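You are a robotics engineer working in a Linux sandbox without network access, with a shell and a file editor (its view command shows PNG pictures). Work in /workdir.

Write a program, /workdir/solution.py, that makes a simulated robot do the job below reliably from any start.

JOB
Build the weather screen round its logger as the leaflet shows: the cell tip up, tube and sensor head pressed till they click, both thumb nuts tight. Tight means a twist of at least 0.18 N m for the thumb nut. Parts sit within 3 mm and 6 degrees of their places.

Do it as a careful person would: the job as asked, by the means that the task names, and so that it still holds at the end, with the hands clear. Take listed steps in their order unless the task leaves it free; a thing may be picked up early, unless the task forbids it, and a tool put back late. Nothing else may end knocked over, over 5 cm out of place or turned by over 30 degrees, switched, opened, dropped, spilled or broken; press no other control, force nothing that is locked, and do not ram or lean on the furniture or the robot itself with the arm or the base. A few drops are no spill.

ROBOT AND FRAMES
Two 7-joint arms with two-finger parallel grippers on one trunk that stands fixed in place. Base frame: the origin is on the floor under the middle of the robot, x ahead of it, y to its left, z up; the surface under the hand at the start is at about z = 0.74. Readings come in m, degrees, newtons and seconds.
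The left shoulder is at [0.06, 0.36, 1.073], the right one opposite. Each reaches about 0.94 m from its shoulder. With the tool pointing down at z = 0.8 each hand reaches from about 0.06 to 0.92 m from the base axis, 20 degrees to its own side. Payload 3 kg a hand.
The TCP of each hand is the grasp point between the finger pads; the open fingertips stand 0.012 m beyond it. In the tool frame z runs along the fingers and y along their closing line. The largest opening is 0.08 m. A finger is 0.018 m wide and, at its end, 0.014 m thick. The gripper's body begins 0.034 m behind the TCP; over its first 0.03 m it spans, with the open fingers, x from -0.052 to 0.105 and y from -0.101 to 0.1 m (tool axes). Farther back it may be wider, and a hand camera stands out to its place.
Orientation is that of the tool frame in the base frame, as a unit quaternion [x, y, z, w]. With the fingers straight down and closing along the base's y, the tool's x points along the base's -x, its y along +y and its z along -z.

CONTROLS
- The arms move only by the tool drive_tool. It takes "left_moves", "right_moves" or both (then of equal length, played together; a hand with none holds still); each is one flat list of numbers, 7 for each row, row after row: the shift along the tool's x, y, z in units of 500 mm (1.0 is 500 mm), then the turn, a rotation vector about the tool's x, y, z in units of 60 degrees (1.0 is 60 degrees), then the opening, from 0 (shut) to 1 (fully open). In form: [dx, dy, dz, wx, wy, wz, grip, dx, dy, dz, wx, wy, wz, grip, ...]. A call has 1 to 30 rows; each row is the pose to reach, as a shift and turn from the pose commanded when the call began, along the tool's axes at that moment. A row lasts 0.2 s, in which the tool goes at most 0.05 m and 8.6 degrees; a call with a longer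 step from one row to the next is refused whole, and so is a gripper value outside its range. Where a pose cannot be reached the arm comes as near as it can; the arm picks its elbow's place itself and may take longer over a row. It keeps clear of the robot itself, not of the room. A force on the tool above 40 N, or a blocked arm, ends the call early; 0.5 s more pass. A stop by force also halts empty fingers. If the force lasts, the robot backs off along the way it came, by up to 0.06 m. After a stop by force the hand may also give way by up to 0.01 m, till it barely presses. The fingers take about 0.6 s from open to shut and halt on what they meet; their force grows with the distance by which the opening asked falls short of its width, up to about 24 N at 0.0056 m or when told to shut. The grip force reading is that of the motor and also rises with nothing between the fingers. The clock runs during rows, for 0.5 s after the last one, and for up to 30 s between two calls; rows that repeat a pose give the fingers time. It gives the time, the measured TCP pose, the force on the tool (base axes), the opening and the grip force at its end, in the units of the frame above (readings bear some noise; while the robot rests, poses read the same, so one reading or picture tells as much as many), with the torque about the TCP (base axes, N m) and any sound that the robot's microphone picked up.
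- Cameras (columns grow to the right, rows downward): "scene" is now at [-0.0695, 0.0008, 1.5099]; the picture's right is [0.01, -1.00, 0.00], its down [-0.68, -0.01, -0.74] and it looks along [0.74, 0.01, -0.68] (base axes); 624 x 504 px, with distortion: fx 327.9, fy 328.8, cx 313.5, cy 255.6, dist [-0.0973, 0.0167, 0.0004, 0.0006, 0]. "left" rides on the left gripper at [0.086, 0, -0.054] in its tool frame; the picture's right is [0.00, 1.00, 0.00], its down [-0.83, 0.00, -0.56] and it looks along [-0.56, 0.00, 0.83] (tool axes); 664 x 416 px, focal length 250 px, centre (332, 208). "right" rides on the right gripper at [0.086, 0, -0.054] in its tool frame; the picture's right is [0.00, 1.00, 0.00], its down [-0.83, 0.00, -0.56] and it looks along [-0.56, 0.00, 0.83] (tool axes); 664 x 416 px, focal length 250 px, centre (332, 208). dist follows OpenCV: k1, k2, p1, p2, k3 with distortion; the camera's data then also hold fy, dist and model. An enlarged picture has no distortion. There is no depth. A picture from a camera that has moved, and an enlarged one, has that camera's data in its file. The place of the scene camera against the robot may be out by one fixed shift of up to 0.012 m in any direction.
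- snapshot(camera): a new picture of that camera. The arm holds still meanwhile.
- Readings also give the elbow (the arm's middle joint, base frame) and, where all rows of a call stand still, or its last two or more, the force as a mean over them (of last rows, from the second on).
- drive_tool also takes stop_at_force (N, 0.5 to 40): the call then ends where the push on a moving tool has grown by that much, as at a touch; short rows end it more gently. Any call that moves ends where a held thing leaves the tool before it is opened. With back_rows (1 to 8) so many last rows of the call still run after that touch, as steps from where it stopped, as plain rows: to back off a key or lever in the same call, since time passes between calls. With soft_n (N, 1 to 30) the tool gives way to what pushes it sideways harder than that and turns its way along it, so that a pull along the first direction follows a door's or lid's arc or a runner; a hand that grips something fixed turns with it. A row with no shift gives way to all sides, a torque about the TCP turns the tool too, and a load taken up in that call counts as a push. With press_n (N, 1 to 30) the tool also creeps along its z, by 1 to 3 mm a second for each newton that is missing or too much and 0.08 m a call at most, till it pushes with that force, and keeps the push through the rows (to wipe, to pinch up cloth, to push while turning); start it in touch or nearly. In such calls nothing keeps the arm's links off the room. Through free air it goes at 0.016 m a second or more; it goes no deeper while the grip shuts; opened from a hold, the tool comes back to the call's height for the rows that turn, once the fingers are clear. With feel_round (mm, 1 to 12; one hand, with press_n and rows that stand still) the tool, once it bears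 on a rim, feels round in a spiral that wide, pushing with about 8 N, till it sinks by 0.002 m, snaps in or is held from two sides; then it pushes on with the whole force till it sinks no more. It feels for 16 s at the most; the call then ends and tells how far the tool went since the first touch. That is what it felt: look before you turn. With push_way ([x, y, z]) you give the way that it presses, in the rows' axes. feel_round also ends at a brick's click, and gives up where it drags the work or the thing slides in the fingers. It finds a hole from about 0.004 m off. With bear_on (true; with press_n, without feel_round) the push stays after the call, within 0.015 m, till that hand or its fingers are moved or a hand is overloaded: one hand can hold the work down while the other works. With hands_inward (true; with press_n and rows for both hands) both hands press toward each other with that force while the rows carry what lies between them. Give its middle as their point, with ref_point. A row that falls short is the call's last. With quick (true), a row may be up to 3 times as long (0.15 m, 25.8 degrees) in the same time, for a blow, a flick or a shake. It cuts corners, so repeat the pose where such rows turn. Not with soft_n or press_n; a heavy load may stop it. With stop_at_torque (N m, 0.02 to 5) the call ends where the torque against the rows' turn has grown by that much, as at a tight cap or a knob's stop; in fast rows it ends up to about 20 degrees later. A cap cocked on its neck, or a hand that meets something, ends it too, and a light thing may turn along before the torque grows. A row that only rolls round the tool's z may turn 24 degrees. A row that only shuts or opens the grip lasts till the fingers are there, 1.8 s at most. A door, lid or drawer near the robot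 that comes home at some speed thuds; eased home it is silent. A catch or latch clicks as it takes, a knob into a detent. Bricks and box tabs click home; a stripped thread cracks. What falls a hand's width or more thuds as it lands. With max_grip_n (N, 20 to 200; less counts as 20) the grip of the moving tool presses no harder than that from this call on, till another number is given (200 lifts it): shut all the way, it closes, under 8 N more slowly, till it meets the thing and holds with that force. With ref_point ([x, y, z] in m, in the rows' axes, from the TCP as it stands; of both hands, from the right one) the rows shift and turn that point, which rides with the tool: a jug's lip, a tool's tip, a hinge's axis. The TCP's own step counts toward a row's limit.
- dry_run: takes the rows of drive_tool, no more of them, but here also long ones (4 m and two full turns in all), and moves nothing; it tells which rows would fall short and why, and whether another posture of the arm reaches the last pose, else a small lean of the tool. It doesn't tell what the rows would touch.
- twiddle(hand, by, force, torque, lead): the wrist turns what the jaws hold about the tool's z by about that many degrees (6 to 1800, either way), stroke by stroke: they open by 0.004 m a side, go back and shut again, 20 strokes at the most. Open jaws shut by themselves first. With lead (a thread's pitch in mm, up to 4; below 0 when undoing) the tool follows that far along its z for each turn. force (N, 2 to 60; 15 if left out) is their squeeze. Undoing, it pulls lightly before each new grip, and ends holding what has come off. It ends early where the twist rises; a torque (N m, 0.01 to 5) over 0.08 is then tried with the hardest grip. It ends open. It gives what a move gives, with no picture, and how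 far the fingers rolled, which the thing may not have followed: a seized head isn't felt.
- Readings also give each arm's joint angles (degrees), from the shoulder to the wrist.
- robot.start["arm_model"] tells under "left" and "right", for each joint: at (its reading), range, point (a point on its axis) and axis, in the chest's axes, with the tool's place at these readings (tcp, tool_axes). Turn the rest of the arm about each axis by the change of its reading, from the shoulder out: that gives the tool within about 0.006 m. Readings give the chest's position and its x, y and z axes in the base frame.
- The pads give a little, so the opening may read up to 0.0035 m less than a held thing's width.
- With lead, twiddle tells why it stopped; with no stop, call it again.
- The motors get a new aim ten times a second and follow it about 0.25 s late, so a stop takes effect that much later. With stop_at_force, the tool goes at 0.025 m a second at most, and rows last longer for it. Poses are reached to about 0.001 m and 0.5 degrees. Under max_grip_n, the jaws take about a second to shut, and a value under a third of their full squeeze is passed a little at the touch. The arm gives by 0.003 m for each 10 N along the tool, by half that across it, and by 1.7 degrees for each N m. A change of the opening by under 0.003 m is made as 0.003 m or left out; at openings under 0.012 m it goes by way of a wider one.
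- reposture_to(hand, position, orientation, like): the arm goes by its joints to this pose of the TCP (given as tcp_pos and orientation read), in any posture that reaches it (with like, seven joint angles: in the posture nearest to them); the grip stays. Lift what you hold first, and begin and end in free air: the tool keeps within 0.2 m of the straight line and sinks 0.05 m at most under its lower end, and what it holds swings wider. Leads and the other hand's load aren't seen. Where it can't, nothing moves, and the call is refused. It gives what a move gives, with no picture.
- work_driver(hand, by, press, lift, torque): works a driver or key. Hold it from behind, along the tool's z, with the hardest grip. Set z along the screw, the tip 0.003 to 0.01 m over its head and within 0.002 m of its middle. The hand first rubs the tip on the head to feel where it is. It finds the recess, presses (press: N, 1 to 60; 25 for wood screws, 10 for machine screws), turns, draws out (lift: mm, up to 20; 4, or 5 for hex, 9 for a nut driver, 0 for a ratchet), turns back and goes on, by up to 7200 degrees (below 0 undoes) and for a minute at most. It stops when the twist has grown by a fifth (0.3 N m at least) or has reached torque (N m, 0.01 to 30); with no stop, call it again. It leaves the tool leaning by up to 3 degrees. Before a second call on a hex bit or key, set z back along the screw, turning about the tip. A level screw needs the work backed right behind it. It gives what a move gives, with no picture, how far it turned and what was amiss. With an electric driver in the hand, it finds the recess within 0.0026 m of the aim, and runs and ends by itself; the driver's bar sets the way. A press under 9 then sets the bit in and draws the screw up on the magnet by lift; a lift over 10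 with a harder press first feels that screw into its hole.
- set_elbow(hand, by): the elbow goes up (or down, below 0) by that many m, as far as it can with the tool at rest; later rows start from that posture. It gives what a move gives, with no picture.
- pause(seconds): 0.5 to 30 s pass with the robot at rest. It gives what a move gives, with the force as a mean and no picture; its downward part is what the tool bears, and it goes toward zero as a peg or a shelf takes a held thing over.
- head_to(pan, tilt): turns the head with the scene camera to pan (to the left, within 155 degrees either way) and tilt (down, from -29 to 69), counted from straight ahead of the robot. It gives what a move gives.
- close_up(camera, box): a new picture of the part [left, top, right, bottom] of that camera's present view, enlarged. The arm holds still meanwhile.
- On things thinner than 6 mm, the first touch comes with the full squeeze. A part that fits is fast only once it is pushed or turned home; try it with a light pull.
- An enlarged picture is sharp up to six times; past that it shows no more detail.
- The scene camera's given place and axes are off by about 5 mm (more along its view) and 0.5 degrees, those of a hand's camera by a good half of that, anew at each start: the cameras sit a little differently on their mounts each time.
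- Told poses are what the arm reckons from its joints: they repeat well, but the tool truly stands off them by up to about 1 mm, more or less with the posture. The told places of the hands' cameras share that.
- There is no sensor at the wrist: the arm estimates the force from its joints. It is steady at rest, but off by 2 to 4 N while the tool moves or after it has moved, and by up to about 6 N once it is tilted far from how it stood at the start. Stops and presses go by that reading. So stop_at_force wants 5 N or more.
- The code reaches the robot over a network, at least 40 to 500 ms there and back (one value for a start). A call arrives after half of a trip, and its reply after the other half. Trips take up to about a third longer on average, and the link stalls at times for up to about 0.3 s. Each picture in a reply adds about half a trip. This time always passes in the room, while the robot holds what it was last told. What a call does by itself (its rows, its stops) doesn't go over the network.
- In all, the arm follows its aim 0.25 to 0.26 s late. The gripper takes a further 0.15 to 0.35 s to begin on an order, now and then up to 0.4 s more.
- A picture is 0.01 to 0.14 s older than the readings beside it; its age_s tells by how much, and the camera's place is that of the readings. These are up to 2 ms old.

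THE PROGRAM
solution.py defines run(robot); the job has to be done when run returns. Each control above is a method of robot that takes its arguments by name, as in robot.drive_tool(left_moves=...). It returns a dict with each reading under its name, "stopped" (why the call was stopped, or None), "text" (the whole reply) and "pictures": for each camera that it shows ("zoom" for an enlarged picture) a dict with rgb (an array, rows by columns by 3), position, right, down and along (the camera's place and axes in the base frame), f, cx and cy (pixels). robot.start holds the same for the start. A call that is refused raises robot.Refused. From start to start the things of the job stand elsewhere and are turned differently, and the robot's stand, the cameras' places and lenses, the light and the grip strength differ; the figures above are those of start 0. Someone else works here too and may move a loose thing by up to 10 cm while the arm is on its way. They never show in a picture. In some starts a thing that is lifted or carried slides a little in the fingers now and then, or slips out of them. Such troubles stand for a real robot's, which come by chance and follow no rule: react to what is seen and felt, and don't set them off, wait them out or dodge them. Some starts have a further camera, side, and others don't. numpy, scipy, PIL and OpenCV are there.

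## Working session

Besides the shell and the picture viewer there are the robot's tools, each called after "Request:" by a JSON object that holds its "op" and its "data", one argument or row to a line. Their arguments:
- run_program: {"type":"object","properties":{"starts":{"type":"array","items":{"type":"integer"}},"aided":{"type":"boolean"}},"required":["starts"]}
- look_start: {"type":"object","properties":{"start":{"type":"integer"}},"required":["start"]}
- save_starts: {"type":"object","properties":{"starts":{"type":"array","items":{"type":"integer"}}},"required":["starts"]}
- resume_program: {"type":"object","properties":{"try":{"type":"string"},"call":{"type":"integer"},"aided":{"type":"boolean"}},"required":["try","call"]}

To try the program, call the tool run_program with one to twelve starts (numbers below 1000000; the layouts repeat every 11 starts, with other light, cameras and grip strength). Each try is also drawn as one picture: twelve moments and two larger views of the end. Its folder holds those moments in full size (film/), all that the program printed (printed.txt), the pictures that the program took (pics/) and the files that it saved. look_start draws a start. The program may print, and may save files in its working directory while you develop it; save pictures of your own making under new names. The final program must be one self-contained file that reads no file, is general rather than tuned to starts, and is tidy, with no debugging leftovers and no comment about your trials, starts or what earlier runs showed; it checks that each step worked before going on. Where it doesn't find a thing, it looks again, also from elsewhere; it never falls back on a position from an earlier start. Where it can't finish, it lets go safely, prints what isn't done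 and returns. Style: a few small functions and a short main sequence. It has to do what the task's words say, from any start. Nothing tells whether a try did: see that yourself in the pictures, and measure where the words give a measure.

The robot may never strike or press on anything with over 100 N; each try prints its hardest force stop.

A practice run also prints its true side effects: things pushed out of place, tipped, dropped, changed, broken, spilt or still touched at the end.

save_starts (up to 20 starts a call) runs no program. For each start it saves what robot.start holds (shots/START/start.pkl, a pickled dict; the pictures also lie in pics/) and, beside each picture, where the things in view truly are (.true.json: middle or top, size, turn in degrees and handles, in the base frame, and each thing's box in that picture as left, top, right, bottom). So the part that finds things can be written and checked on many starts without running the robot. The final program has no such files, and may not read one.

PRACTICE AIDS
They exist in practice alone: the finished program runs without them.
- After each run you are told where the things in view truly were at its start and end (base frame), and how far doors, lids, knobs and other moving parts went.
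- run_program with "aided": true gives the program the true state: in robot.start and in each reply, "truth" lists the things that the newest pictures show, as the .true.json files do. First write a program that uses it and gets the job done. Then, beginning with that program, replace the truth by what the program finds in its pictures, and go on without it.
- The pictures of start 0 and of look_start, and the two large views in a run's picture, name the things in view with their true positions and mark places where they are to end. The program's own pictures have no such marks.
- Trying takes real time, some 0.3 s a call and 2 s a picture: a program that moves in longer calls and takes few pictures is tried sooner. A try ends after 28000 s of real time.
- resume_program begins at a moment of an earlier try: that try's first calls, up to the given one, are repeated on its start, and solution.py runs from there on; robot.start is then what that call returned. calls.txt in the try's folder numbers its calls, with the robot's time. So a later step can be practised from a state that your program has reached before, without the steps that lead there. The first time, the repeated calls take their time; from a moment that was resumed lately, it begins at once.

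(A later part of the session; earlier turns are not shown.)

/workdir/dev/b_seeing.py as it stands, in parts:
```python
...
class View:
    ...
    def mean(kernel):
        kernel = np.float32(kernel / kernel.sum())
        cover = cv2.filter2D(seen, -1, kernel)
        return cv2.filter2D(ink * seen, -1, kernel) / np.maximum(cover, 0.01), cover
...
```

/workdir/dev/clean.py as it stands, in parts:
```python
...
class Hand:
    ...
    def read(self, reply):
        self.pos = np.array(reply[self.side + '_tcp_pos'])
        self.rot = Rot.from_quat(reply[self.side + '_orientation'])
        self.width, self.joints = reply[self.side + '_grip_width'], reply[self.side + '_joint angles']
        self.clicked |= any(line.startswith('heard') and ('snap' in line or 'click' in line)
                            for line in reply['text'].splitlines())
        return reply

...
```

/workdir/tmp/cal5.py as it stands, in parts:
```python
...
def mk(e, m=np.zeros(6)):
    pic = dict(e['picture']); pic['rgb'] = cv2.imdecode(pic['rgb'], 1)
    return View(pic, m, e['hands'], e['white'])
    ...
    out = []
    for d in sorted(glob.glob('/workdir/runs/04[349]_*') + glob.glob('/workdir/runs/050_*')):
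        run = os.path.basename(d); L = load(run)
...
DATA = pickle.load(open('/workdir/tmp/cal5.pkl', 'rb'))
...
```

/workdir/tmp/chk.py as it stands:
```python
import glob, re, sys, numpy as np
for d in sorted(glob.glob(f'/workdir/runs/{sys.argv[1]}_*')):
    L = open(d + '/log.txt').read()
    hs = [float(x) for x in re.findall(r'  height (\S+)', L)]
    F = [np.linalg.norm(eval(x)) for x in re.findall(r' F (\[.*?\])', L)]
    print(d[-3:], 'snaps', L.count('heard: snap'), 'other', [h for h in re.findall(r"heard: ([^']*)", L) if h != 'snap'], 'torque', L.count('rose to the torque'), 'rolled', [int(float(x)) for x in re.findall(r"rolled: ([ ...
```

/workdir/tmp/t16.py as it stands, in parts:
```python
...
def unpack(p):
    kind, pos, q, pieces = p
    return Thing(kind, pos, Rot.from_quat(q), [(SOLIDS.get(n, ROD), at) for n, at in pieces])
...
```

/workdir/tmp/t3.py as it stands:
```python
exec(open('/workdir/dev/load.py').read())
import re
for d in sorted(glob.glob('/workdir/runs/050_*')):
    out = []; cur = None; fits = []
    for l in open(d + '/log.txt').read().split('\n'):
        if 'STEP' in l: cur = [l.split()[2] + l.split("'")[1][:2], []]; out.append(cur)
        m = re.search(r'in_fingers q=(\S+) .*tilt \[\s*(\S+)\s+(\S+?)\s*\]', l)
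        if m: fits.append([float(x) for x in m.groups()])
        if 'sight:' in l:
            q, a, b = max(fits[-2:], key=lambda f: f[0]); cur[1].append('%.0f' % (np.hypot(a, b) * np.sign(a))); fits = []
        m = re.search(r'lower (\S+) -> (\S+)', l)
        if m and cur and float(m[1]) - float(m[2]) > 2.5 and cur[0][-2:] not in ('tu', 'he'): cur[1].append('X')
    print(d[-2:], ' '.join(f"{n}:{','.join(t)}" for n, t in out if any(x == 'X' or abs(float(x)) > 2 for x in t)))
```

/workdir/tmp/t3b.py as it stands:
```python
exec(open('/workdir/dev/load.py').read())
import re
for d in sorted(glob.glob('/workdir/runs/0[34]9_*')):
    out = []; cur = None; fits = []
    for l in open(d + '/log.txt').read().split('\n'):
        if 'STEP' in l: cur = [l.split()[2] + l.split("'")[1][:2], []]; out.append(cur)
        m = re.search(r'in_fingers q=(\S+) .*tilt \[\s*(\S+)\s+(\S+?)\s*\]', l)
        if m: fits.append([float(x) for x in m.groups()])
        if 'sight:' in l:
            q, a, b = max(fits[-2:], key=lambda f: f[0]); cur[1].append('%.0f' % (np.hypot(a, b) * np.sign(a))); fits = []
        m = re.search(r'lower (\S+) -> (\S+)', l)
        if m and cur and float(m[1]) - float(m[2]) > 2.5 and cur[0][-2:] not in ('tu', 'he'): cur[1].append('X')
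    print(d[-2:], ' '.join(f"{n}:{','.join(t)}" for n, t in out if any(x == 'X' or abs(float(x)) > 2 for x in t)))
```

```bash
cd /workdir; mkdir -p dev/v052; cp dev/[abcd]_*.py dev/clean.py dev/v052/; python tmp/chk.py 052; sed "s/runs\/050/runs\/052/" tmp/t3.py > tmp/t3b.py; python tmp/t3b.py; grep calibrated runs/052_start134/log.txt | cut -c1-120; grep -B8 -A10 SETBACK runs/052_start134/log.txt | cut -c1-130
```

```text
121 snaps 2 other [] torque 2 rolled [280, 252] 10 heights -0.5..0.8 F 30 presses 3
129 snaps 2 other [] torque 2 rolled [254, 242] 10 heights -1.2..0.6 F 30 presses 4
130 snaps 2 other [] torque 2 rolled [265, 241] 10 heights -1.1..0.5 F 31 presses 2
131 snaps 2 other [] torque 2 rolled [255, 242] 10 heights -0.6..0.4 F 32 presses 2
132 snaps 2 other [] torque 2 rolled [280, 293] 10 heights -0.6..0.7 F 27 presses 2
133 snaps 2 other [] torque 2 rolled [281, 249] 10 heights -0.5..0.4 F 30 presses 1
134 snaps 2 other [] torque 2 rolled [255, 242] 10 heights -1.5..0.8 F 30 presses 2
135 snaps 2 other [] torque 2 rolled [254, 242] 10 heights -0.7..0.4 F 30 presses 2
136 snaps 2 other [] torque 2 rolled [265, 242] 10 heights -0.7..0.7 F 30 presses 2
137 snaps 2 other [] torque 2 rolled [264, 242] 10 heights -0.6..0.7 F 30 presses 2
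138 snaps 2 other [] torque 2 rolled [255, 232] 10 heights -0.6..0.5 F 28 presses 2
139 snaps 2 other [] torque 2 rolled [265, 294] 10 heights -0.7..0.9 F 29 presses 2
21 11ri:-1,X,-2 13ce:2,X,1,X
29 11ri:-0,3,0,X 13ce:4,0 17ro:-0,0,X,-0,X
30 
31 
32 17ro:-0,X,0
33 1sp:-1,X,0 13ce:1,X,-0
34 7sp:-1,X,0 10sp:-1,X,0
35 13ce:2,X,1
36 
37 0sp:-1,X,1
38 7sp:-1,X,0 8ri:-0,X,0,-0
39 5ri:-1,0,X,-9,-0
  25.5 calibrated right [ 2.8 -2.  -1.9  0.3 -1.8 -1.3] base [745.1 -22.8 740.3] tilt [0. 0.] yaw -97.7 [-5.5  0.   6.8]
  62.5 calibrated left [  0.4  -1.  -10.4   1.3   0.9  -0.2] base [746.1 -22.9 740.3] tilt [0. 0.] yaw -96.5 [-7.1  0.  
 154.3   fit34 v[23] standing q=0.77 ring [665.3 161.4 740.9] tilt [0. 0.] yaw -89.0
 158.3   lower 13.8 -> 13.7
 167.2   fit35 v[24] in_fingers q=0.71 ring [746.7 -23.2 889. ] tilt [-0.6  0.1] yaw -96.4
 167.2   fit36 v[24] in_fingers q=0.71 ring [746.7 -23.2 889. ] tilt [-0.6  0.1] yaw -96.4
 167.2   fit37 v[24] in_fingers q=0.70 ring [746.7 -23.2 889.1] tilt [-0.6  0.1] yaw -96.4
 167.2   fit38 v[24] in_fingers q=0.70 ring [746.7 -23.2 889.1] tilt [-0.6  0.1] yaw -96.4
 167.2   fit39 v[24] align q=0.33 base [746.2 -23.  740.5] tilt [0. 0.] yaw -96.5
 167.2   fit40 v[25] align q=0.30 base [746.1 -22.8 740.5] tilt [0. 0.] yaw -96.5
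 167.2 SETBACK the base is not where it was call 94
 171.6   set_down [665.5 161.9 768.9] (32,10) axis [ -0.   0. 100.]
 181.0   lower 18.0 -> 15.7
 193.2   fit41 v[26, 27] locate q=0.42 base [746.2 -22.  740.3] tilt [0. 0.] yaw -96.5
 193.2   fit42 v[26] align q=0.40 base [745.6 -21.8 739.8] tilt [0. 0.] yaw -96.5
 193.2   fit43 v[27] align q=0.46 base [747.1 -21.5 740.8] tilt [0. 0.] yaw -96.5
 193.2   fit44 v[26, 27] locate q=0.67 base [745.9 -22.5 740.3] tilt [0. 0.] yaw -97.5
 197.0 survey v28 right (0.66, 0.3) nut(835,-349,748) roof(850,-203,740) tube(894,-402,749) nut(890,-342,748) ring(678,347,740) ri
 209.2 survey v29 right (0.87, 0.3) ring(678,347,740) ring(855,385,740) ring(896,171,740) spacer(607,-339,748) spacer(606,-289,748
 226.5   fit45 v[30] lying q=0.64 ring [674.5 346.1 745.9] tilt [-0.2 -0.4] yaw 83.7 [-0. -0.  1.]
 226.5 survey v30 left (0.66, 0.3) ring(855,385,740) ring(896,171,740) spacer(607,-339,748) spacer(606,-289,748) spacer(604,-238,7
```

```bash
cd /workdir; sed -i "s#glob.glob('/workdir/runs/050_\*')#glob.glob('/workdir/runs/05[02]_*')#" tmp/cal5.py; rm tmp/cal5.pkl; cat > tmp/cal7.py <<'EOF'
__name__ = 'x'; exec(open('/workdir/tmp/cal5.py').read())
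def spread(name, f):
    rows = []
    for run, first, r, l, plates in DATA:
        mr, b = f([mk(e) for e in r], unpack(first)); ml, c = f([mk(e) for e in l], b)
        rows.append([int(run) % 11, int(run), *b.pos * 1000, b.yaw, *c.pos * 1000, c.yaw, mr[2] * 1000, ml[2] * 1000])
    R = np.array(rows); E = R[:, 2:10].copy()
    for k in range(11): E[R[:, 0] == k] -= np.tile(np.median(R[R[:, 0] == k, 2:10].reshape(-1, 4), 0), 2)
    np.set_printoptions(precision=2); print(name, 'std', E.std(0), 'max', abs(E).max(0), 'at', R[abs(E).argmax(0), 1], 'mz', R[:, 10:].mean(0), R[:, 10:].std(0)); print('   134', R[R[:, 1] == 134], flush=True)
if len(sys.argv) > 1: spread('new', calibrate); spread('both', both); spread('old', old)
EOF
python tmp/cal7.py x; for r in 121:13 133:13 135:13 133:1 137:0 138:7 134:7; do echo == $r; awk -v s="STEP ${r#*:} " 'index($0,s){p=1;next} /STEP/{p=0} p' runs/052_start${r%:*}/log.txt | grep -E "sight|lower|press|slowmove" | cut -c8-100 | tr '\n' ';' | sed 's/  */ /g'; echo; done
```

```text
new std [0.44 0.6  0.35 0.15 0.37 0.6  0.49 0.25] max [1.17 2.04 0.78 0.64 0.92 1.74 2.18 1.33] at [111.  83. 106. 129.  79. 106. 108. 134.] mz [-2.79 -2.68] [3.46 3.19]
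   134 [[  2.   134.   745.11 -22.84 740.34 -97.7  746.11 -22.85 740.33 -96.52  -1.92 -10.31]]
both std [0.47 0.58 0.66 0.14 0.44 0.69 0.59 0.11] max [1.15 1.97 3.13 0.44 0.97 1.62 2.47 0.46] at [111.  83.  98.  83. 107. 139. 104. 104.] mz [-2.59 -2.07] [3.66 3.53]
   134 [[  2.   134.   745.14 -22.96 740.02 -97.94 746.34 -22.95 741.37 -97.99  -1.45 -10.07]]
old std [0.47 0.58 0.67 0.14 0.44 0.7  0.49 0.12] max [1.16 1.96 3.16 0.44 0.97 1.64 1.48 0.63] at [111.  83.  98.  83. 107. 139. 104. 104.] mz [-2.59 -2.1 ] [3.66 3.54]
   134 [[  2.   134.   745.15 -22.97 740.04 -97.94 746.35 -22.95 741.36 -97.99  -1.45 -10.06]]
== 121:13
 lower 13.8 -> 14.1; sight: shift [-0.3 0. 0.6] in base [ 0.3 0.6 149.5] dyaw 81.7 w 13.2; lower 9.1 -> 5.0; sight: shift [0.3 0.2 0.1] in base [ 0. -0.3 148.6] dyaw 81.7 w 13.2; lower 9.1 -> 4.9; press 10 {'feel_round': 3} [ 0.2 -0.3 -12.2]; lower 1.0 -> 0.0;
== 133:13
 lower 13.7 -> 13.7; sight: shift [-1.4 0.1 -0.3] in base [ -0.1 -1.7 148.4] dyaw 89.9 w 13.3; lower 9.3 -> 5.4; sight: shift [0.2 0.1 0.3] in base [ 0.7 0.1 148.9] dyaw 89.9 w 13.3; lower 8.8 -> 8.9; lower 8.9 -> 8.1;
== 135:13
 lower 13.8 -> 13.8; sight: shift [-2. -0.4 0.6] in base [ 0.5 -2.4 149. ] dyaw -89.7 w 13.4; lower 9.0 -> 5.0; sight: shift [-0.1 0.2 0. ] in base [ -0.1 0.2 148.7] dyaw -89.6 w 13.4; lower 9.2 -> 9.2; lower 9.0 -> 8.4;
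== 133:1
 lower 16.9 -> 17.2; sight: shift [ 0.8 0.2 -0.6] in base [ 43.4 0.8 149.1] dyaw 89.8 w 12.2; lower 8.6 -> 4.8; sight: shift [ 0.4 -0.2 0.2] in base [ 42.9 0.3 149.3] dyaw -89.7 w 12.2; lower 8.6 -> 8.2; lower 35.4 -> 35.7;
== 137:0
 lower 16.1 -> 15.1; sight: shift [-0.6 0.5 0.1] in base [-42.8 0.4 148.2] dyaw 89.3 w 12.5; lower 8.7 -> 5.1; sight: shift [ 0.2 -0.2 -0.3] in base [-42.3 0.2 148.5] dyaw 89.8 w 12.5; lower 8.5 -> 8.1; lower 35.4 -> 35.4;
== 138:7
 lower 15.7 -> 15.6; sight: shift [0.3 0.2 0.1] in base [ 42.7 0.2 148.2] dyaw -89.9 w 12.6; lower 9.3 -> 9.5; lower 34.8 -> 12.2; sight: shift [-0.3 -0. -0.2] in base [ 43. -0.1 148.4] dyaw -89.9 w 12.6; lower 9.0 -> 8.9; lower 35.1 -> 35.9;
== 134:7
 lower 17.1 -> 17.1; sight: shift [1.4 1. 0.9] in base [ 42.1 1.2 149.9] dyaw -90.0 w 12.5; lower 8.9 -> 9.1; lower 34.8 -> 12.2; sight: shift [-0.2 0.2 0.1] in base [ 43. 0.1 149.4] dyaw -90.0 w 12.5; lower 9.5 -> 9.9; lower 34.6 -> 34.8;
```

```bash
cd /workdir; ls; ls dev; wc -l dev/*.py; cat dev/build.sh
```

```text
dev
m1.png
m2.png
pics
runs
shots
solution.py
start0
t_cell.png
t_head.png
t_nut.png
t_ring.png
t_sp.png
tmp
_resume.py
a_parts.py
b_seeing.py
base_left.pkl
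base_right.pkl
brief.py
build.sh
c_hands.py
clean.py
d_job.py
dbg.py
e1.py
e2.py
e3.py
e4.py
e5.py
e5lib.py
e6.py
e7.py
e8.py
e9.py
ed.py
ev.py
fit0.py
last.sh
lib0.py
lib1.py
load.py
m_base.py
m_parts.py
meas.py
mkresume.py
mock.py
mont.py
p1_vision.py
r1.py
r2.py
r3.py
r4.py
r5.py
r6.py
show.py
survey_data.py
t1.py
t10.py
t11.py
t12.py
t13.py
t14.py
t14b.py
t15.py
t16.py
t17.py
t18.py
t18b.py
t19.py
t2.py
t3.py
t4.py
t5.py
t6.py
t7.py
t8.py
t9.py
v034
v039
v042
v046
v049
v052
x_data.py
x_debug.py
    16 dev/_resume.py
   274 dev/a_parts.py
   384 dev/b_seeing.py
    32 dev/brief.py
   158 dev/c_hands.py
  1262 dev/clean.py
   446 dev/d_job.py
    18 dev/dbg.py
    10 dev/e1.py
    49 dev/e2.py
    25 dev/e3.py
    31 dev/e4.py
    16 dev/e5.py
    48 dev/e5lib.py
    22 dev/e6.py
    18 dev/e7.py
    10 dev/e8.py
    22 dev/e9.py
     5 dev/ed.py
    13 dev/ev.py
    65 dev/fit0.py
    40 dev/lib0.py
    54 dev/lib1.py
    37 dev/load.py
    13 dev/m_base.py
    45 dev/m_parts.py
    40 dev/meas.py
    23 dev/mkresume.py
    12 dev/mock.py
    15 dev/mont.py
   315 dev/p1_vision.py
    19 dev/r1.py
    11 dev/r2.py
     5 dev/r3.py
    29 dev/r4.py
    25 dev/r5.py
     4 dev/r6.py
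     8 dev/show.py
    10 dev/survey_data.py
    22 dev/t1.py
    12 dev/t10.py
    14 dev/t11.py
    24 dev/t12.py
    11 dev/t13.py
    25 dev/t14.py
    10 dev/t14b.py
    13 dev/t15.py
    21 dev/t16.py
    20 dev/t17.py
    33 dev/t18.py
    35 dev/t18b.py
    18 dev/t19.py
    18 dev/t2.py
    26 dev/t3.py
    10 dev/t4.py
    41 dev/t5.py
    21 dev/t6.py
    11 dev/t7.py
    19 dev/t8.py
    20 dev/t9.py
    19 dev/x_data.py
    89 dev/x_debug.py
  4161 total
cd /workdir; cat dev/a_parts.py dev/b_seeing.py dev/c_hands.py dev/d_job.py > dev/clean.py
if [ "$1" = clean ]; then cp dev/clean.py solution.py; else cat dev/clean.py dev/x_debug.py $1 > solution.py; fi
python -c "import solution" && wc -l dev/clean.py
```

```bash
cd /workdir; cat dev/a_parts.py dev/b_seeing.py
```

```text
"""Builds the weather screen round its logger.

Every part is a turned solid of known profile. The hand cameras find it by its colour and measure it
by fitting its outline: on the table, in the fingers, and again once it is in place. While one hand
sets a part, the other watches from the side. Lengths are in metres, tables in millimetres.
"""
import contextlib
import itertools
from collections import namedtuple
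from functools import cached_property, partial

import cv2
import numpy as np
from scipy.optimize import least_squares
from scipy.spatial.distance import cdist
from scipy.spatial.transform import Rotation as Rot

MM = 0.001
DEG = np.pi / 180
X, Y, Z = np.eye(3)
LEVEL = Rot.identity()


class Setback(Exception):
    """A step did not work out."""


class Blocked(Setback):
    """An arm fell short of its pose."""


def unit(v):
    return v / np.maximum(np.linalg.norm(v, axis=-1, keepdims=True), 1e-12)


def turn(axis, degrees):
    return Rot.from_rotvec(axis * degrees * DEG)


def heading(v):
    return np.arctan2(v[1], v[0]) / DEG


def round_z(count):
    """So many level directions, evenly spread."""
    a = np.linspace(0, 2 * np.pi, count, endpoint=False)
    return np.c_[np.cos(a), np.sin(a), 0 * a]


def lattice(xs, ys, zs):
    return np.array(list(itertools.product(xs, ys, zs)))


def span(a, b):
    """Level distance between two points."""
    return float(np.hypot(a[0] - b[0], a[1] - b[1]))


def half_turn(degrees):
    """The same line's angle, between -90 and 90 degrees."""
    return (degrees + 90) % 180 - 90


# ---------------------------------------------------------------- the parts

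class Solid:
    """A turned solid. The profile (r, z) runs out along the bottom, up the wall and in along the top;
    creases are the numbers of those corners that show as lines also inside the outline, and stripes
    the heights of lines on its wall, which show where that is seen squarely from near by."""

    def __init__(self, profile, creases=(), stripes=()):
        self.rz, self.creases, self.stripes = np.array(profile, float) * MM, creases, stripes
        step = np.roll(self.rz, -1, 0) - self.rz
        self.normals = unit(np.c_[step[:, 1], -step[:, 0]])
        self.radius, self.height = self.rz.max(0)
        self.grid = np.zeros((int(self.height * 1e4) + 4, int(self.radius * 1e4) + 3), np.uint8)
        cv2.fillPoly(self.grid, [np.rint(self.rz * 1e4 + [0, 1]).astype(np.int32)], 1)
        corners = zip(self.rz, self.rz[1:])
        line = np.concatenate([np.linspace(a, b, int(np.linalg.norm(b - a) * 200) + 2)[1:] for a, b in corners])
        self.surface = np.concatenate([round_z(int(r * 1200) + 8) * r + z * Z for r, z in line])
        self.tipping = np.arctan2(self.rz[1, 0], self.surface[:, 2].mean())

    def contains(self, p):
        row = np.clip(p[..., 2] * 1e4 + 1.5, 0, self.grid.shape[0] - 1).astype(int)
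        col = np.clip(np.hypot(p[..., 0], p[..., 1]) * 1e4, 0, self.grid.shape[1] - 1).astype(int)
        return self.grid[row, col] > 0

    def edges(self, eye):
        """Rows of (point, tangent, outward normal) on the lines that show from the eye."""
        far, ahead = np.hypot(eye[0], eye[1]), np.arctan2(eye[1], eye[0])
        rows = []
        for k, (r, z) in enumerate(self.rz):
            (r2, z2), pair = self.rz[(k + 1) % len(self.rz)], self.normals[[k - 1, k]]
            if r > 0:
                a = np.linspace(0, 2 * np.pi, int(np.clip(r * 5000, 16, 90)), endpoint=False)
                facing = pair[:, :1] * (far * np.cos(a) - r) + pair[:, 1:] * (eye[2] - z) > 0
                convex = pair[0, 0] * pair[1, 1] > pair[0, 1] * pair[1, 0]
                a = ahead + a[(facing[0] != facing[1]) & convex | facing.all(0) & (k in self.creases)]
                out, (nr, nz) = np.c_[np.cos(a), np.sin(a), 0 * a], unit(pair.sum(0))
                rows.append(np.stack([out * r + z * Z, np.cross(Z, out), out * nr + nz * Z], 1))
            nr, nz = pair[1]
            count = min(int(np.hypot(r2 - r, z2 - z) / MM), 50)
            cosine = (r - nz / nr * (eye[2] - z)) / max(far, 1e-6) if nr > 0.1 else 2
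            if abs(cosine) < 1 and count > 1:
                a = ahead + np.repeat([1, -1], count) * np.arccos(cosine)
                s = np.tile((np.arange(count) + 0.5) / count, 2)[:, None]
                out = np.c_[np.cos(a), np.sin(a), 0 * a]
                along = out * (r2 - r) + (z2 - z) * Z
                rows.append(np.stack([out * r + z * Z + s * along, unit(along), out * nr + nz * Z], 1))
        a = np.linspace(-1, 1, 21)
        a = ahead + a[(np.cos(a) * far > 0.7 * np.linalg.norm(eye)) & (far < 0.2)]
        out = np.c_[np.cos(a), np.sin(a), 0 * a]
        rows += [np.stack([out * self.radius + z * MM * Z, np.cross(Z, out), out], 1) for z in self.stripes]
        return np.concatenate(rows)


TABLE = 0.74  # about where its top is, till that has been measured
BOARD = 9 * MM  # the thickness of the boards that hold the small parts
ROD_X, ROD_TOP, DISC_TOP = 43 * MM, 136.5 * MM, 31 * MM  # on the base, from the middle of its foot
PLATE_TOP = 14.6 * MM  # the flat of a plate, that is, of a ring or the roof
SKIRT = [(53, 12.2), (65, 0), (67.6, 0), (67.6, 1), (54.2, 14.6)]
ROD = Solid([(0, 0), (3, 0), (3, 88), (3, 104), (1.9, 105.5), (0, 105.5)])
FOOT = lattice(np.linspace(-74, 74, 31), np.linspace(-55, 55, 23), [10]) * MM
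SOLIDS = {
    'base': Solid([(0, 28.3), (56, 28.3), (56, 31), (15, 31), (15, 52.5), (10.7, 52.5), (10.7, 31), (0, 31)]),
    'ring': Solid([(25.7, 12.2)] + SKIRT + [(28.6, 14.6), (28.6, 23.4), (25.7, 23.4)], creases=(5,)),
    'roof': Solid([(0, 12.2)] + SKIRT + [(19.2, 14.6), (19.2, 38), (0, 38)], creases=(5,)),
    'spacer': Solid([(0, 0), (6.5, 0), (7, 0.5), (7, 15.5), (6.5, 16), (0, 16)]),
    'tube': Solid([(0, 0), (8.9, 0), (10, 1.1), (10, 30), (10, 43.8), (10, 82.7), (12.7, 82.7), (12.7, 86.2),
                   (10, 86.2), (10, 94), (0, 94)], creases=(3, 4)),
    'cell': Solid([(0, 0), (6.5, 0), (7.25, 0.8), (7.25, 23.3), (6.2, 24.3), (0, 24.3)]),
    'head': Solid([(0, 0), (13, 0), (13.4, 0.4), (13.4, 22.2), (12.4, 23.2), (0, 23.2)], stripes=(10.8, 13.8, 16.8)),
    'nut': Solid([(0, 0), (7.5, 0), (7.5, 23.4), (12.2, 23.4), (12.8, 24), (12.8, 36), (11.8, 37), (0, 37)]),
}
# Each part's colour, and the height (mm) at which it shows best.
LOOKS = {'base': ('white', 31), 'ring': ('white', 13), 'roof': ('white', 13), 'spacer': ('grey', 12),
         'head': ('grey', 20), 'cell': ('violet', 20), 'tube': ('orange', 85), 'nut': ('blue', 34)}
# Colours as logarithms: lightness against the table, red against green, blue against green.
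TINTS = [('grey', (-1.0, 0, -0.02)), ('grey', (-0.15, 0, 0.02)), ('violet', (-0.45, 0.22, 0.3)),
         ('blue', (-0.4, -0.33, 0.45)), ('orange', (-0.7, 0.6, -0.62)), ('white', (0.45, 0, 0)),
         ('board', (0.1, 0.17, -0.24)), ('table', (-0.2, -0.3, 0))]
# How a part is held, in mm: the TCP's height over its bottom, the width between the fingers, and how much
# wider they open to take it and to leave it.
Grip = namedtuple('Grip', 'height width take leave')
GRIPS = {'spacer': Grip(18, 13, 18, 5.5), 'ring': Grip(28, 56, 20, 11), 'roof': Grip(39, 37.5, 22, 9),
         'tube': Grip(101.3, 19, 20, 9), 'cell': Grip(29.3, 13.5, 18, 10), 'head': Grip(25, 26, 18, 10),
         'nut': Grip(38, 24.5, 15, 11)}
FINGERTIPS = 15 * MM  # the least height of the TCP over what a part lies on
# The leaflet, in mm from the middle of the base's bottom: each part's place along the rods' line, and the
# height of its bottom where it begins to go on, where it is let go, and where it is home.
Step = namedtuple('Step', 'kind x mouth leave home')
STOREY, RODS = 18.3, (-43, 43)


def spacers(storey):
    home = 31 + STOREY * storey
    return [Step('spacer', x, 136.5, max(home + 14, 96.5), home) for x in RODS]


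def plate(kind, storey):
    home = 35 + STOREY * storey
    return [Step(kind, 0, 124.3, max(home, 85.5), home)]


LEAFLET = [step for storey in range(4) for step in spacers(storey) + plate('ring', storey)]
LEAFLET += [Step('tube', 0, 52.5, 31, 31), Step('cell', 0, 125, 111, 111), Step('head', 0, 135.3, 117.5, 117.5)]
LEAFLET += spacers(4) + plate('roof', 4) + [Step('nut', x, 136.5, 129, 129) for x in RODS]
TIGHT_NUTS = [Step('nut', x, 129, 122.8, 122.8) for x in RODS]
LEAD, TWIST = 1.0, 0.26  # the thread's pitch in mm, and the twist in N m to which the nuts are taken
CLICKING, WIDE = {'tube', 'head'}, {'base', 'ring', 'roof'}


class Thing:
    """A part at a pose: pos is the middle of its bottom, and its x runs through the rods' holes.
    Its pieces are solids at their offsets; the base gains one for each part that is put on."""

    def __init__(self, kind, pos, rot=LEVEL, pieces=None):
        self.kind, self.pos, self.rot, self.solid = kind, np.array(pos, float), rot, SOLIDS[kind]
        rods = [(ROD, side * ROD_X * X + DISC_TOP * Z) for side in (1, -1) if kind == 'base']
        self.pieces = pieces or [(self.solid, 0 * Z)] + rods
        self.wide = kind in WIDE

    @property
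    def axis(self):
        return self.rot.apply(Z)

    @property
    def yaw(self):
        return heading(self.rot.apply(X))

    @property
    def top(self):
        return max(at[2] + solid.height for solid, at in self.pieces)

    @property
    def upright(self):
        return self.axis[2] > 0.9

    @property
    def plumb(self):
        return self.axis[2] > 0.998

    @property
    def middle(self):
        return self.world(self.solid.height / 2 * Z)

    @property
    def pivot(self):
        """The point just under its top, about which it would turn in the fingers."""
        return self.world((self.solid.height - 4 * MM) * Z)

    @property
    def field(self):
        """How much a close-up of it has to show."""
        return max(self.solid.height + 45 * MM, 2.2 * self.solid.radius)

    @property
    def surface(self):
        """Points all over it, about 5 mm apart."""
        points = [solid.surface + at for solid, at in self.pieces]
        return self.world(np.concatenate(points + [FOOT] * (self.kind == 'base')))

    def extent(self, way):
        """The least and the most that its points measure along that direction."""
        r, z = self.solid.rz.T
        along, across = (self.pos + np.outer(z, self.axis)) @ way, r * np.linalg.norm(np.cross(self.axis, way))
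        return (along - across).min(), (along + across).max()

    def grasp(self, rot):
        """Where the TCP goes, and how wide the fingers open, to take it with the tool turned so."""
        grip, closing = GRIPS[self.kind], rot.apply(Y)
        if self.upright:
            return self.world(grip.height * MM * Z), (grip.width + grip.take) * MM
        point, (low, high) = self.world(0.75 * self.solid.height * Z), self.extent(closing)
        point += closing * ((low + high) / 2 - point @ closing)
        point[2] = max(point[2], self.extent(Z)[0] + FINGERTIPS)
        return point, high - low + 12 * MM

    def world(self, local):
        return self.pos + local @ self.rot.as_matrix().T

    def local(self, points):
        return (points - self.pos) @ self.rot.as_matrix()

    def at(self, pos, rot):
        return Thing(self.kind, pos, rot, self.pieces)

    def seat(self, step, height=None):
        """The part of that step on it, at that height (mm) or else home."""
        return Thing(step.kind, self.world(np.array([step.x, 0, height or step.home]) * MM), self.rot)

    def posts(self, *places):
        """Only its slim pieces at these places (mm) along its x."""
        slim = [(solid, at) for solid, at in self.pieces if solid.radius < 0.02 and round(at[0] / MM) in places]
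        return Thing(self.kind, self.pos, self.rot, slim)

    def moved(self, step, axes=LEVEL):
        """Shifted by step[:3] and turned about its pivot by step[3:], both along the given axes."""
        spin = Rot.from_rotvec(axes.apply(step[3:]))
        return self.at(self.pivot + axes.apply(step[:3]) + spin.apply(self.pos - self.pivot), spin * self.rot)

    def overlaps(self, other):
        """Whether the two are too near to be different things; a plate may lie partly on another."""
        share = 0.25 if {self.kind, other.kind} <= {'ring', 'roof'} else 0.7
        return span(self.middle, other.middle) < share * (self.solid.radius + other.solid.radius)

    def contains(self, points):
        local = self.local(points)
        return np.any([solid.contains(local - at) for solid, at in self.pieces], 0)

    def edges(self, eye):
        return np.concatenate([solid.edges(self.local(eye) - at) + [at, 0 * Z, 0 * Z] for solid, at in self.pieces])


# ---------------------------------------------------------------- seeing

class View:
    """A hand camera's picture. mount is how that camera sits off its told place (shift, turn);
    hands are the (position, orientation, boxes) of what stands in its way; white is its colour cast."""

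    def __init__(self, picture, mount=np.zeros(6), hands=(), white=np.zeros(3)):
        self.picture, self.hands, self.f = picture, hands, picture['f']
        self.centre = np.array([picture['cx'], picture['cy']]) - 0.5
        self.image = cv2.GaussianBlur(picture['rgb'].astype(np.float32), (0, 0), 0.7)
        self.log = np.log(self.image + 10) - np.float32(white)
        self.told = Rot.from_matrix(np.array([picture[k] for k in ('right', 'down', 'along')]).T)
        self.remount(mount)

    def remount(self, mount):
        self.eye = self.picture['position'] + self.told.apply(mount[:3])
        self.axes = (self.told * Rot.from_rotvec(mount[3:])).as_matrix()

    @property
    def frame(self):
        """Axes with z along the middle line of sight and a level x."""
        ahead = unit(self.axes @ [*(np.array(self.image.shape[1::-1]) / 2 - self.centre), self.f])
        across = unit(np.cross(ahead, Z))
        return Rot.from_matrix(np.c_[across, np.cross(ahead, across), ahead])

    def project(self, points):
        q = (points - self.eye) @ self.axes
        return q[..., :2] / np.maximum(q[..., 2:], 0.005) * self.f + self.centre

    def plane(self, height, step):
        """Rows of points on a level square that lies round the camera's axis at that height."""
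        middle = self.eye + self.axes[:, 2] * (height - self.eye[2]) / self.axes[2, 2]
        offsets = np.arange(-0.3, 0.3, step)
        return middle + offsets[:, None] * X + offsets[:, None, None] * Y

    def scale(self, point):
        """Pixels to a millimetre at that point."""
        return self.f * MM / max((point - self.eye) @ self.axes[:, 2], 0.02)

    @cached_property
    def tints(self):
        """For each pixel, the number of the nearest colour in TINTS."""
        red, green, blue = self.log.transpose(2, 0, 1)
        table = red - green <= np.percentile(red - green, 25)
        colour = np.stack([green - np.median(green[table]), red - green, blue - green], -1)
        return np.argmin([np.linalg.norm((colour - tint) * [0.5, 1, 1], axis=-1) for _, tint in TINTS], 0)
< truncated lines 321-375 >
...vot) @ spins + pivots)
            width = max(1.0, 0.7 * coarse * view.scale(thing.pivot))
            smooth = cv2.GaussianBlur(view.log, (0, 0), width / 2)
            change = np.linalg.norm(sample(smooth, uv + width * normal) - sample(smooth, uv - width * normal), axis=-1)
            score += (np.tanh(change / 0.5) * view.frames(uv)).sum(1) / max(len(local), 80)
    return thing.moved(steps[score.argmax()], axes)


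def match(view, thing, lines, reach):
    """The picture's edges within reach pixels of the thing's lines, as (point, normal, pixel)."""
    local, normal = lines
    uv, s = view.project(thing.world(local)), np.arange(-reach - 1.5, reach + 1.6, 0.5)
    across = uv[:, None] + s[:, None] * normal[:, None]
    beside = (normal[:, ::-1] * [1, -1])[:, None]
    colour = np.mean([sample(view.image, across + k * beside) for k in (-1.5, 0, 1.5)], 0)
    slope, s = np.linalg.norm(colour[:, 4:] - colour[:, :-4], axis=2), s[3:-3]
    before, here, after = slope[:, :-2], slope[:, 1:-1], slope[:, 2:]
    peaks = here * (here >= before) * (here >= after) * (here > 9)
    pick = np.arange(len(uv)), (peaks * np.exp(-(s / reach) ** 2)).argmax(1)
    bend = np.minimum(before[pick] - 2 * here[pick] + after[pick], -1e-6)
    offset = s[pick[1]] + 0.25 * (before[pick] - after[pick]) / bend
    found = (peaks[pick] > 0) & view.frames(uv)
    return local[found], normal[found], (uv + offset[:, None] * normal)[found]


def misfit(view, thing, edges):
    local, normal, seen = edges
    return ((view.project(thing.world(local)) - seen) * normal).sum(1)


def tempered(errors, scale):
    """Errors whose squares grow only slowly beyond scale, so that stray edges count little."""
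    return np.sign(errors) * np.sqrt(np.log1p((errors / scale) ** 2))


def refine(views, thing, slack, others=(), axes=LEVEL):
    """Fits the outline; slack is how far (3 in mm, 3 in degrees) the pose may be out along the axes.
    Gives the thing and the share of its outline that lies on edges."""
    slack, x = np.array(slack) * np.repeat([MM, DEG], 3), np.zeros(6)
    sights = [(v, outline(v, thing, others), v.scale(thing.pivot)) for v in views]
    sights = [sight for sight in sights if len(sight[1][0]) > 11]
    if not sights:
        return thing, 0.0
    for mm in (2.0, 1.2, 0.7, 0.4, 0.4):
        reaches = [max(mm * pixels, 1 + 1.5 * mm) for _, _, pixels in sights]
        found = [(view, match(view, thing.moved(x * slack, axes), lines, reach), reach, len(lines[0]))
                 for (view, lines, _), reach in zip(sights, reaches)]

        def errors(x):
            trial = thing.moved(x * slack, axes)
            return np.concatenate([x] + [
                tempered(misfit(view, trial, edges), reach / 3) * mm * np.sqrt(250 / max(count, 50))
                for view, edges, reach, count in found])
        x = least_squares(errors, x, max_nfev=10).x
    thing = thing.moved(x * slack, axes)
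    good = sum((abs(misfit(view, thing, edges)) < reach / 2).sum() for view, edges, reach, _ in found)
    return thing, good / sum(count for *_, count in found)


def best(fits):
    return max(fits, key=lambda fit: fit[1], default=(None, 0))


def blobs(view, kind, ground, height=None):
    """Places on the ground over which, at that height, the picture has the colour and size of the kind."""
    radius, colour, height = SOLIDS[kind].radius, LOOKS[kind][0], height or LOOKS[kind][1] * MM
    plane = view.plane(ground, radius / 5) + height * Z
    ink = cv2.GaussianBlur(view.mask(colour), (0, 0), view.scale(plane.mean((0, 1))) * radius / MM / 10)
    ink, seen = sample(ink, view.project(plane)), np.float32(view.shows(plane))
    r = np.hypot(*np.mgrid[-9:10, -9:10]) / 5

    def mean(kernel):
        kernel = np.float32(kernel / kernel.sum())
        cover = cv2.filter2D(seen, -1, kernel)
        return cv2.filter2D(ink * seen, -1, kernel) / np.maximum(cover, 0.01), cover
    (inner, cover), (outer, _) = mean((r < 0.95) & (r >= 0.4 * (radius > 0.03))), mean((r > 1.15) & (r < 1.8))
    contrast = (inner - outer) * (cover > 0.8)
    peaks = (contrast >= cv2.dilate(contrast, np.ones((7, 7)))) & (contrast > 0.35)
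    return plane[peaks][np.argsort(-contrast[peaks])] - height * Z


def with_rods(view, base):
    """Turns the base so that its rods lie on the two upright streaks."""
    points = base.pos + round_z(360)[:, None] * ROD_X + np.arange(34, 134, 4)[:, None] * MM * Z
    side = unit(np.cross(points - view.eye, Z)) * 5.5 * MM
    here, left, right = (sample(view.log, view.project(points + k * side)) for k in (0, 1, -1))
    streak = np.tanh(np.minimum(*(np.linalg.norm(here - s, axis=-1) for s in (left, right))) / 0.3)
    return base.at(base.pos, turn(Z, streak.mean(1).reshape(2, -1).sum(0).argmax() - 180))


def with_holes(views, thing):
    """Turns a ring or roof about its axis so that its holes lie on the spots in its plain top, if any show."""
    rims = round_z(16) * np.array([2.4, 4.4])[:, None, None] * MM
    points = thing.world(round_z(720)[:, None, None] * ROD_X + PLATE_TOP * Z + rims)
    score = 0
    for view in views:
        inner, outer = sample(view.log, view.project(points)).transpose(1, 0, 2, 3)
        plain = np.median(outer, 1, keepdims=True)
        spot, clutter = (np.tanh(np.linalg.norm(c - plain, axis=-1) / 0.2).mean(1) for c in (inner, outer))
        score += (np.maximum(spot - 1.5 * clutter, 0) * view.shows(points).any((1, 2))).reshape(2, -1).sum(0)
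    if score.max() < 0.15:
        return thing
    near = score.argmax() + np.arange(-6, 7)
    yaw = np.average(near / 2, weights=np.maximum(score[near % 360] - score.max() / 2, 0))
    return thing.at(thing.pos, thing.rot * turn(Z, half_turn(yaw)))


def standing(view, thing, others=(), slack=1.0):
    """Measures a part that stands near where it is thought to be, at a height known to slack mm."""
    step, lean = 2 if thing.wide else 1, 1.5 * (thing.kind == 'tube')
    thing = search([view], thing, steps_over(x=(10 * step, step), y=(10 * step, step)), step, others)
    thing, quality = refine([view], thing, [5, 5, slack, lean, lean, 0], others)
    if thing.kind == 'base':
        return refine([view], with_rods(view, thing), [5, 5, slack, 0, 0, 5], others)
    return with_holes([view], thing) if thing.wide else thing, quality


def attitudes(thing):
    """Ways in which a dropped part comes to rest: a plate aslant, others on their side, a nut also on its head."""
    if thing.wide:
        return [turn(way, slope) for way in round_z(6) for slope in (7, 16)]
    return [turn(way, 90) for way in round_z(12)] + [turn(X, 180)] * (thing.kind == 'nut')


def toppled(view, thing, others):
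    """Measures a dropped part, which may lean on something."""
    half, fits = thing.solid.height / 2, []
    for rot in attitudes(thing) + [thing.rot] * (not thing.plumb):
        guess = thing.at(thing.middle - rot.apply(half * Z), rot)
        guess.pos[2] += thing.extent(Z)[0] - guess.extent(Z)[0]
        for step, angle, slope in (max(half / MM / 6, 5 if thing.wide else 2), 8, 0), (1, 2, 12):
            steps = steps_over(x=(5 * step, step), y=(5 * step, step), ry=(slope, 12), rz=(2 * angle, angle))
            guess = search([view], guess, steps, step, others, turn(Z, heading(guess.axis)))
        fits.append(refine([view], guess, [3, 3, 2, 3, 3, 5], others))
    thing, quality = refine([view], best(fits)[0], [3, 3, 1, 3, 3, 5], others)
    return with_holes([view], thing) if thing.wide else thing, quality


def wrong_way_round(view, thing):
    """Whether a cell's silver band, which is at its tip, shows at the other end. A spacer's ends are alike:
    its top is the one toward the robot."""
    if thing.kind != 'cell':
        return thing.kind == 'spacer' and not thing.upright and thing.axis[0] > 0
    around = turn(Z, heading(thing.local(view.eye))).apply(round_z(18)[np.arange(-2, 3)]) * thing.solid.radius
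    wall = thing.world(around + np.array([3.5, 5, 19.3, 20.8])[:, None, None] * MM * Z)
    foot, tip = (sample(view.log, view.project(wall)) @ [0.5, -1, 0.5]).reshape(2, -1).mean(1)
    return tip > foot + 0.05


def resting(view, thing, others):
    """Measures a loose part, which may have fallen over."""
    guess = thing if thing.plumb else thing.at(np.r_[thing.middle[:2], thing.extent(Z)[0]], LEVEL)
    seen, quality = standing(view, guess, others, 0.5)
    if quality < (0.65 if thing.wide else 0.75) or not thing.plumb:
        fallen, rival = toppled(view, thing, others)
        if rival > max(quality + 0.08, 0.55):
            seen, quality = fallen, rival
    if wrong_way_round(view, seen):
        seen = seen.at(seen.world(seen.solid.height * Z), seen.rot * turn(X, 180))
    return seen, quality


def in_fingers(view, thing, tool, others):
    """Measures a held part, which may have slid or swung between the fingers."""
    fits = [(thing, 0), (search([view], thing, steps_over(x=(8, 1), z=(8, 1), ry=(20, 2.5)), 1, others, tool), 0)]
    for _ in range(2):
        fits = [refine([view], guess, [2, 1.5, 2, 0.7, 3, 0.7], others, tool) for guess, _ in fits]
    stayed, slid = fits
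    return slid if slid[1] > stayed[1] + 0.05 else stayed


def circle(view, image, thing, radius, height):
    """The image's values on a level circle round the thing's axis."""
    return sample(image, view.project(thing.world(round_z(24) * radius + height * Z)))


def looks_right(view, thing):
    """Whether the thing has its kind's colour; a ring also has a hole where the roof has none."""
    colour, height = LOOKS[thing.kind]
    body, middle = (circle(view, view.mask(colour), thing, k * thing.solid.radius, height * MM) for k in (0.7, 0.15))
    return body.mean() > 0.5 and (not thing.wide or (middle.mean() > 0.5) == (thing.kind == 'roof'))


def on_ground(view, kind, places, table):
    """Things of that kind at those places, on the table or on a board by the colour round them."""
    for place in places:
        thing = Thing(kind, place)
        board, bare = (circle(view, view.mask(name), thing, thing.solid.radius + 9 * MM, 0).mean()
                       for name in ('board', 'table'))
        thing.pos[2] = table + BOARD * (board > 0.5 * bare and not thing.wide)
        if board + bare > 0.45:
            yield thing


def stands_out(view, thing):
    """How much more of the thing has its kind's colour than of what lies round it."""
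    radii = np.array([0.6 * thing.solid.radius, 1.3 * np.hypot(thing.solid.radius, thing.solid.height / 2)])
    points = thing.middle + view.frame.apply(round_z(24)) * radii[:, None, None]
    inside, outside = sample(view.mask(LOOKS[thing.kind][0]), view.project(points)).mean(1)
    return inside - outside


def parts_in(view, kind, table, others):
    """The parts of that kind that stand in the picture. More is asked of grey ones, since shadows are grey too."""
    places = blobs(view, kind, table + BOARD / 2)[:30]
    fits = [standing(view, thing, others) for thing in on_ground(view, kind, places, table)]
    return [(thing, quality) for thing, quality in fits
            if quality > (0.45 if kind == 'tube' else 0.6) and looks_right(view, thing)
            and (LOOKS[kind][0] != 'grey' or stands_out(view, thing) > 0.45)]


def fallen_in(view, kind, table, others):
    """The parts of that kind that have fallen over or lean on something in the picture."""
    places = blobs(view, kind, table + BOARD / 2, min(SOLIDS[kind].radius, 20 * MM))[:12]
    if kind in WIDE:  # a plate that lies on another makes one blob with it
        places = [place + aside for place in places for aside in (0 * Z, *round_z(8) * 55 * MM)]
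    fits = [resting(view, thing, others) for thing in on_ground(view, kind, places, table)]
    return [(thing, quality) for thing, quality in fits if not thing.plumb
            and (not thing.wide or quality > 0.6 and looks_right(view, thing))
            and (LOOKS[kind][0] != 'grey' or quality > 0.8 and stands_out(view, thing) > 0.65)]


def bare_places(view, table):
    """Places in the picture with nothing but the table round them."""
    places = lattice(np.arange(0.5, 0.9, 0.04), np.arange(-0.5, 0.5, 0.04), [table])
    points = places[:, None] + np.concatenate([round_z(16) * r for r in (0.01, 0.025, 0.04)])
    return places[(sample(view.mask('table'), view.project(points)) * view.shows(points)).mean(1) > 0.95]


def boards_in(view, table):
    """Points on the tops of the boards in the picture."""
    points = view.plane(table, 4 * MM)
    wood = cv2.medianBlur(view.mask('board'), 5)
    top, bottom = (sample(wood, view.project(p)) * view.shows(p) > 0.5 for p in (points + BOARD * Z, points))
    return points[top & bottom] + BOARD * Z


def align(view, thing, others=()):
    """Shifts the view across its line of sight till it shows the thing just where that is reckoned to be;
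    says whether it shows there."""
    eye = view.eye
    view.eye = eye + thing.pos - search([view], thing, steps_over(x=(3, 1), y=(2, 1)), 1, others, view.frame).pos
    seen, quality = refine([view], thing, [1, 1, 0.2, 0, 0, 0], others, view.frame)
    view.eye = view.eye + thing.pos - seen.pos if quality > 0.35 else eye
    return quality > 0.35


def triangulate(views, part, others):
    """Where the part is by these views; each counts most for the level direction across its line of sight."""
    rows, values = [0.15 * np.eye(3)], [0 * Z]
    for view in views:
        eye = view.eye
        if align(view, part, others):
            rows.append(view.frame.as_matrix().T * [[1], [0.2], [0]])
            values.append(rows[-1] @ (eye - view.eye))
    shift = np.linalg.lstsq(np.concatenate(rows), np.concatenate(values), rcond=None)[0]
    return part.at(part.pos + shift, with_holes(views, part).rot if part.wide else part.rot)


def calibrate(views, base):
    """How the camera sits on its mount, and where the base is, from views of it from several sides."""
    slack = np.array([(2.5, 2.5, 3.5, 0.4, 0.4, 0.4), (20, 20, 20, 0, 0, 10)]) * np.repeat([MM, DEG], 3)
    rod_ends, sights = lattice([ROD_X, -ROD_X], [0], [DISC_TOP, ROD_TOP]), []
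    for view in views:
        seen = search([view], base, steps_over(x=(16, 1), y=(16, 1), rz=(1, 1)), 1, axes=view.frame)
        for _ in range(3):
            seen, quality = refine([view], seen, [3, 3, 5, 1, 1, 1], axes=view.frame)
        if quality > 0.5:
            sights.append((view, (seen.world(rod_ends) - view.eye) @ view.axes))
    if len(sights) < len(views) - 1:
        raise Setback('a camera could not be calibrated')

    def errors(x):
        mount, step = x.reshape(2, 6) * slack
        trial = base.moved(step)
        rows = [x, tempered(trial.pos[2:] - TABLE, 1.5 * MM)]
        for view, points in sights:
            view.remount(mount)
            rows.extend(((trial.world(rod_ends) - view.eye) @ view.axes - points) / MM / [1.2, 1.2, 2.4])
        return np.concatenate(rows)
    mount, step = least_squares(errors, np.zeros(12)).x.reshape(2, 6) * slack
    return mount, base.moved(step)
```

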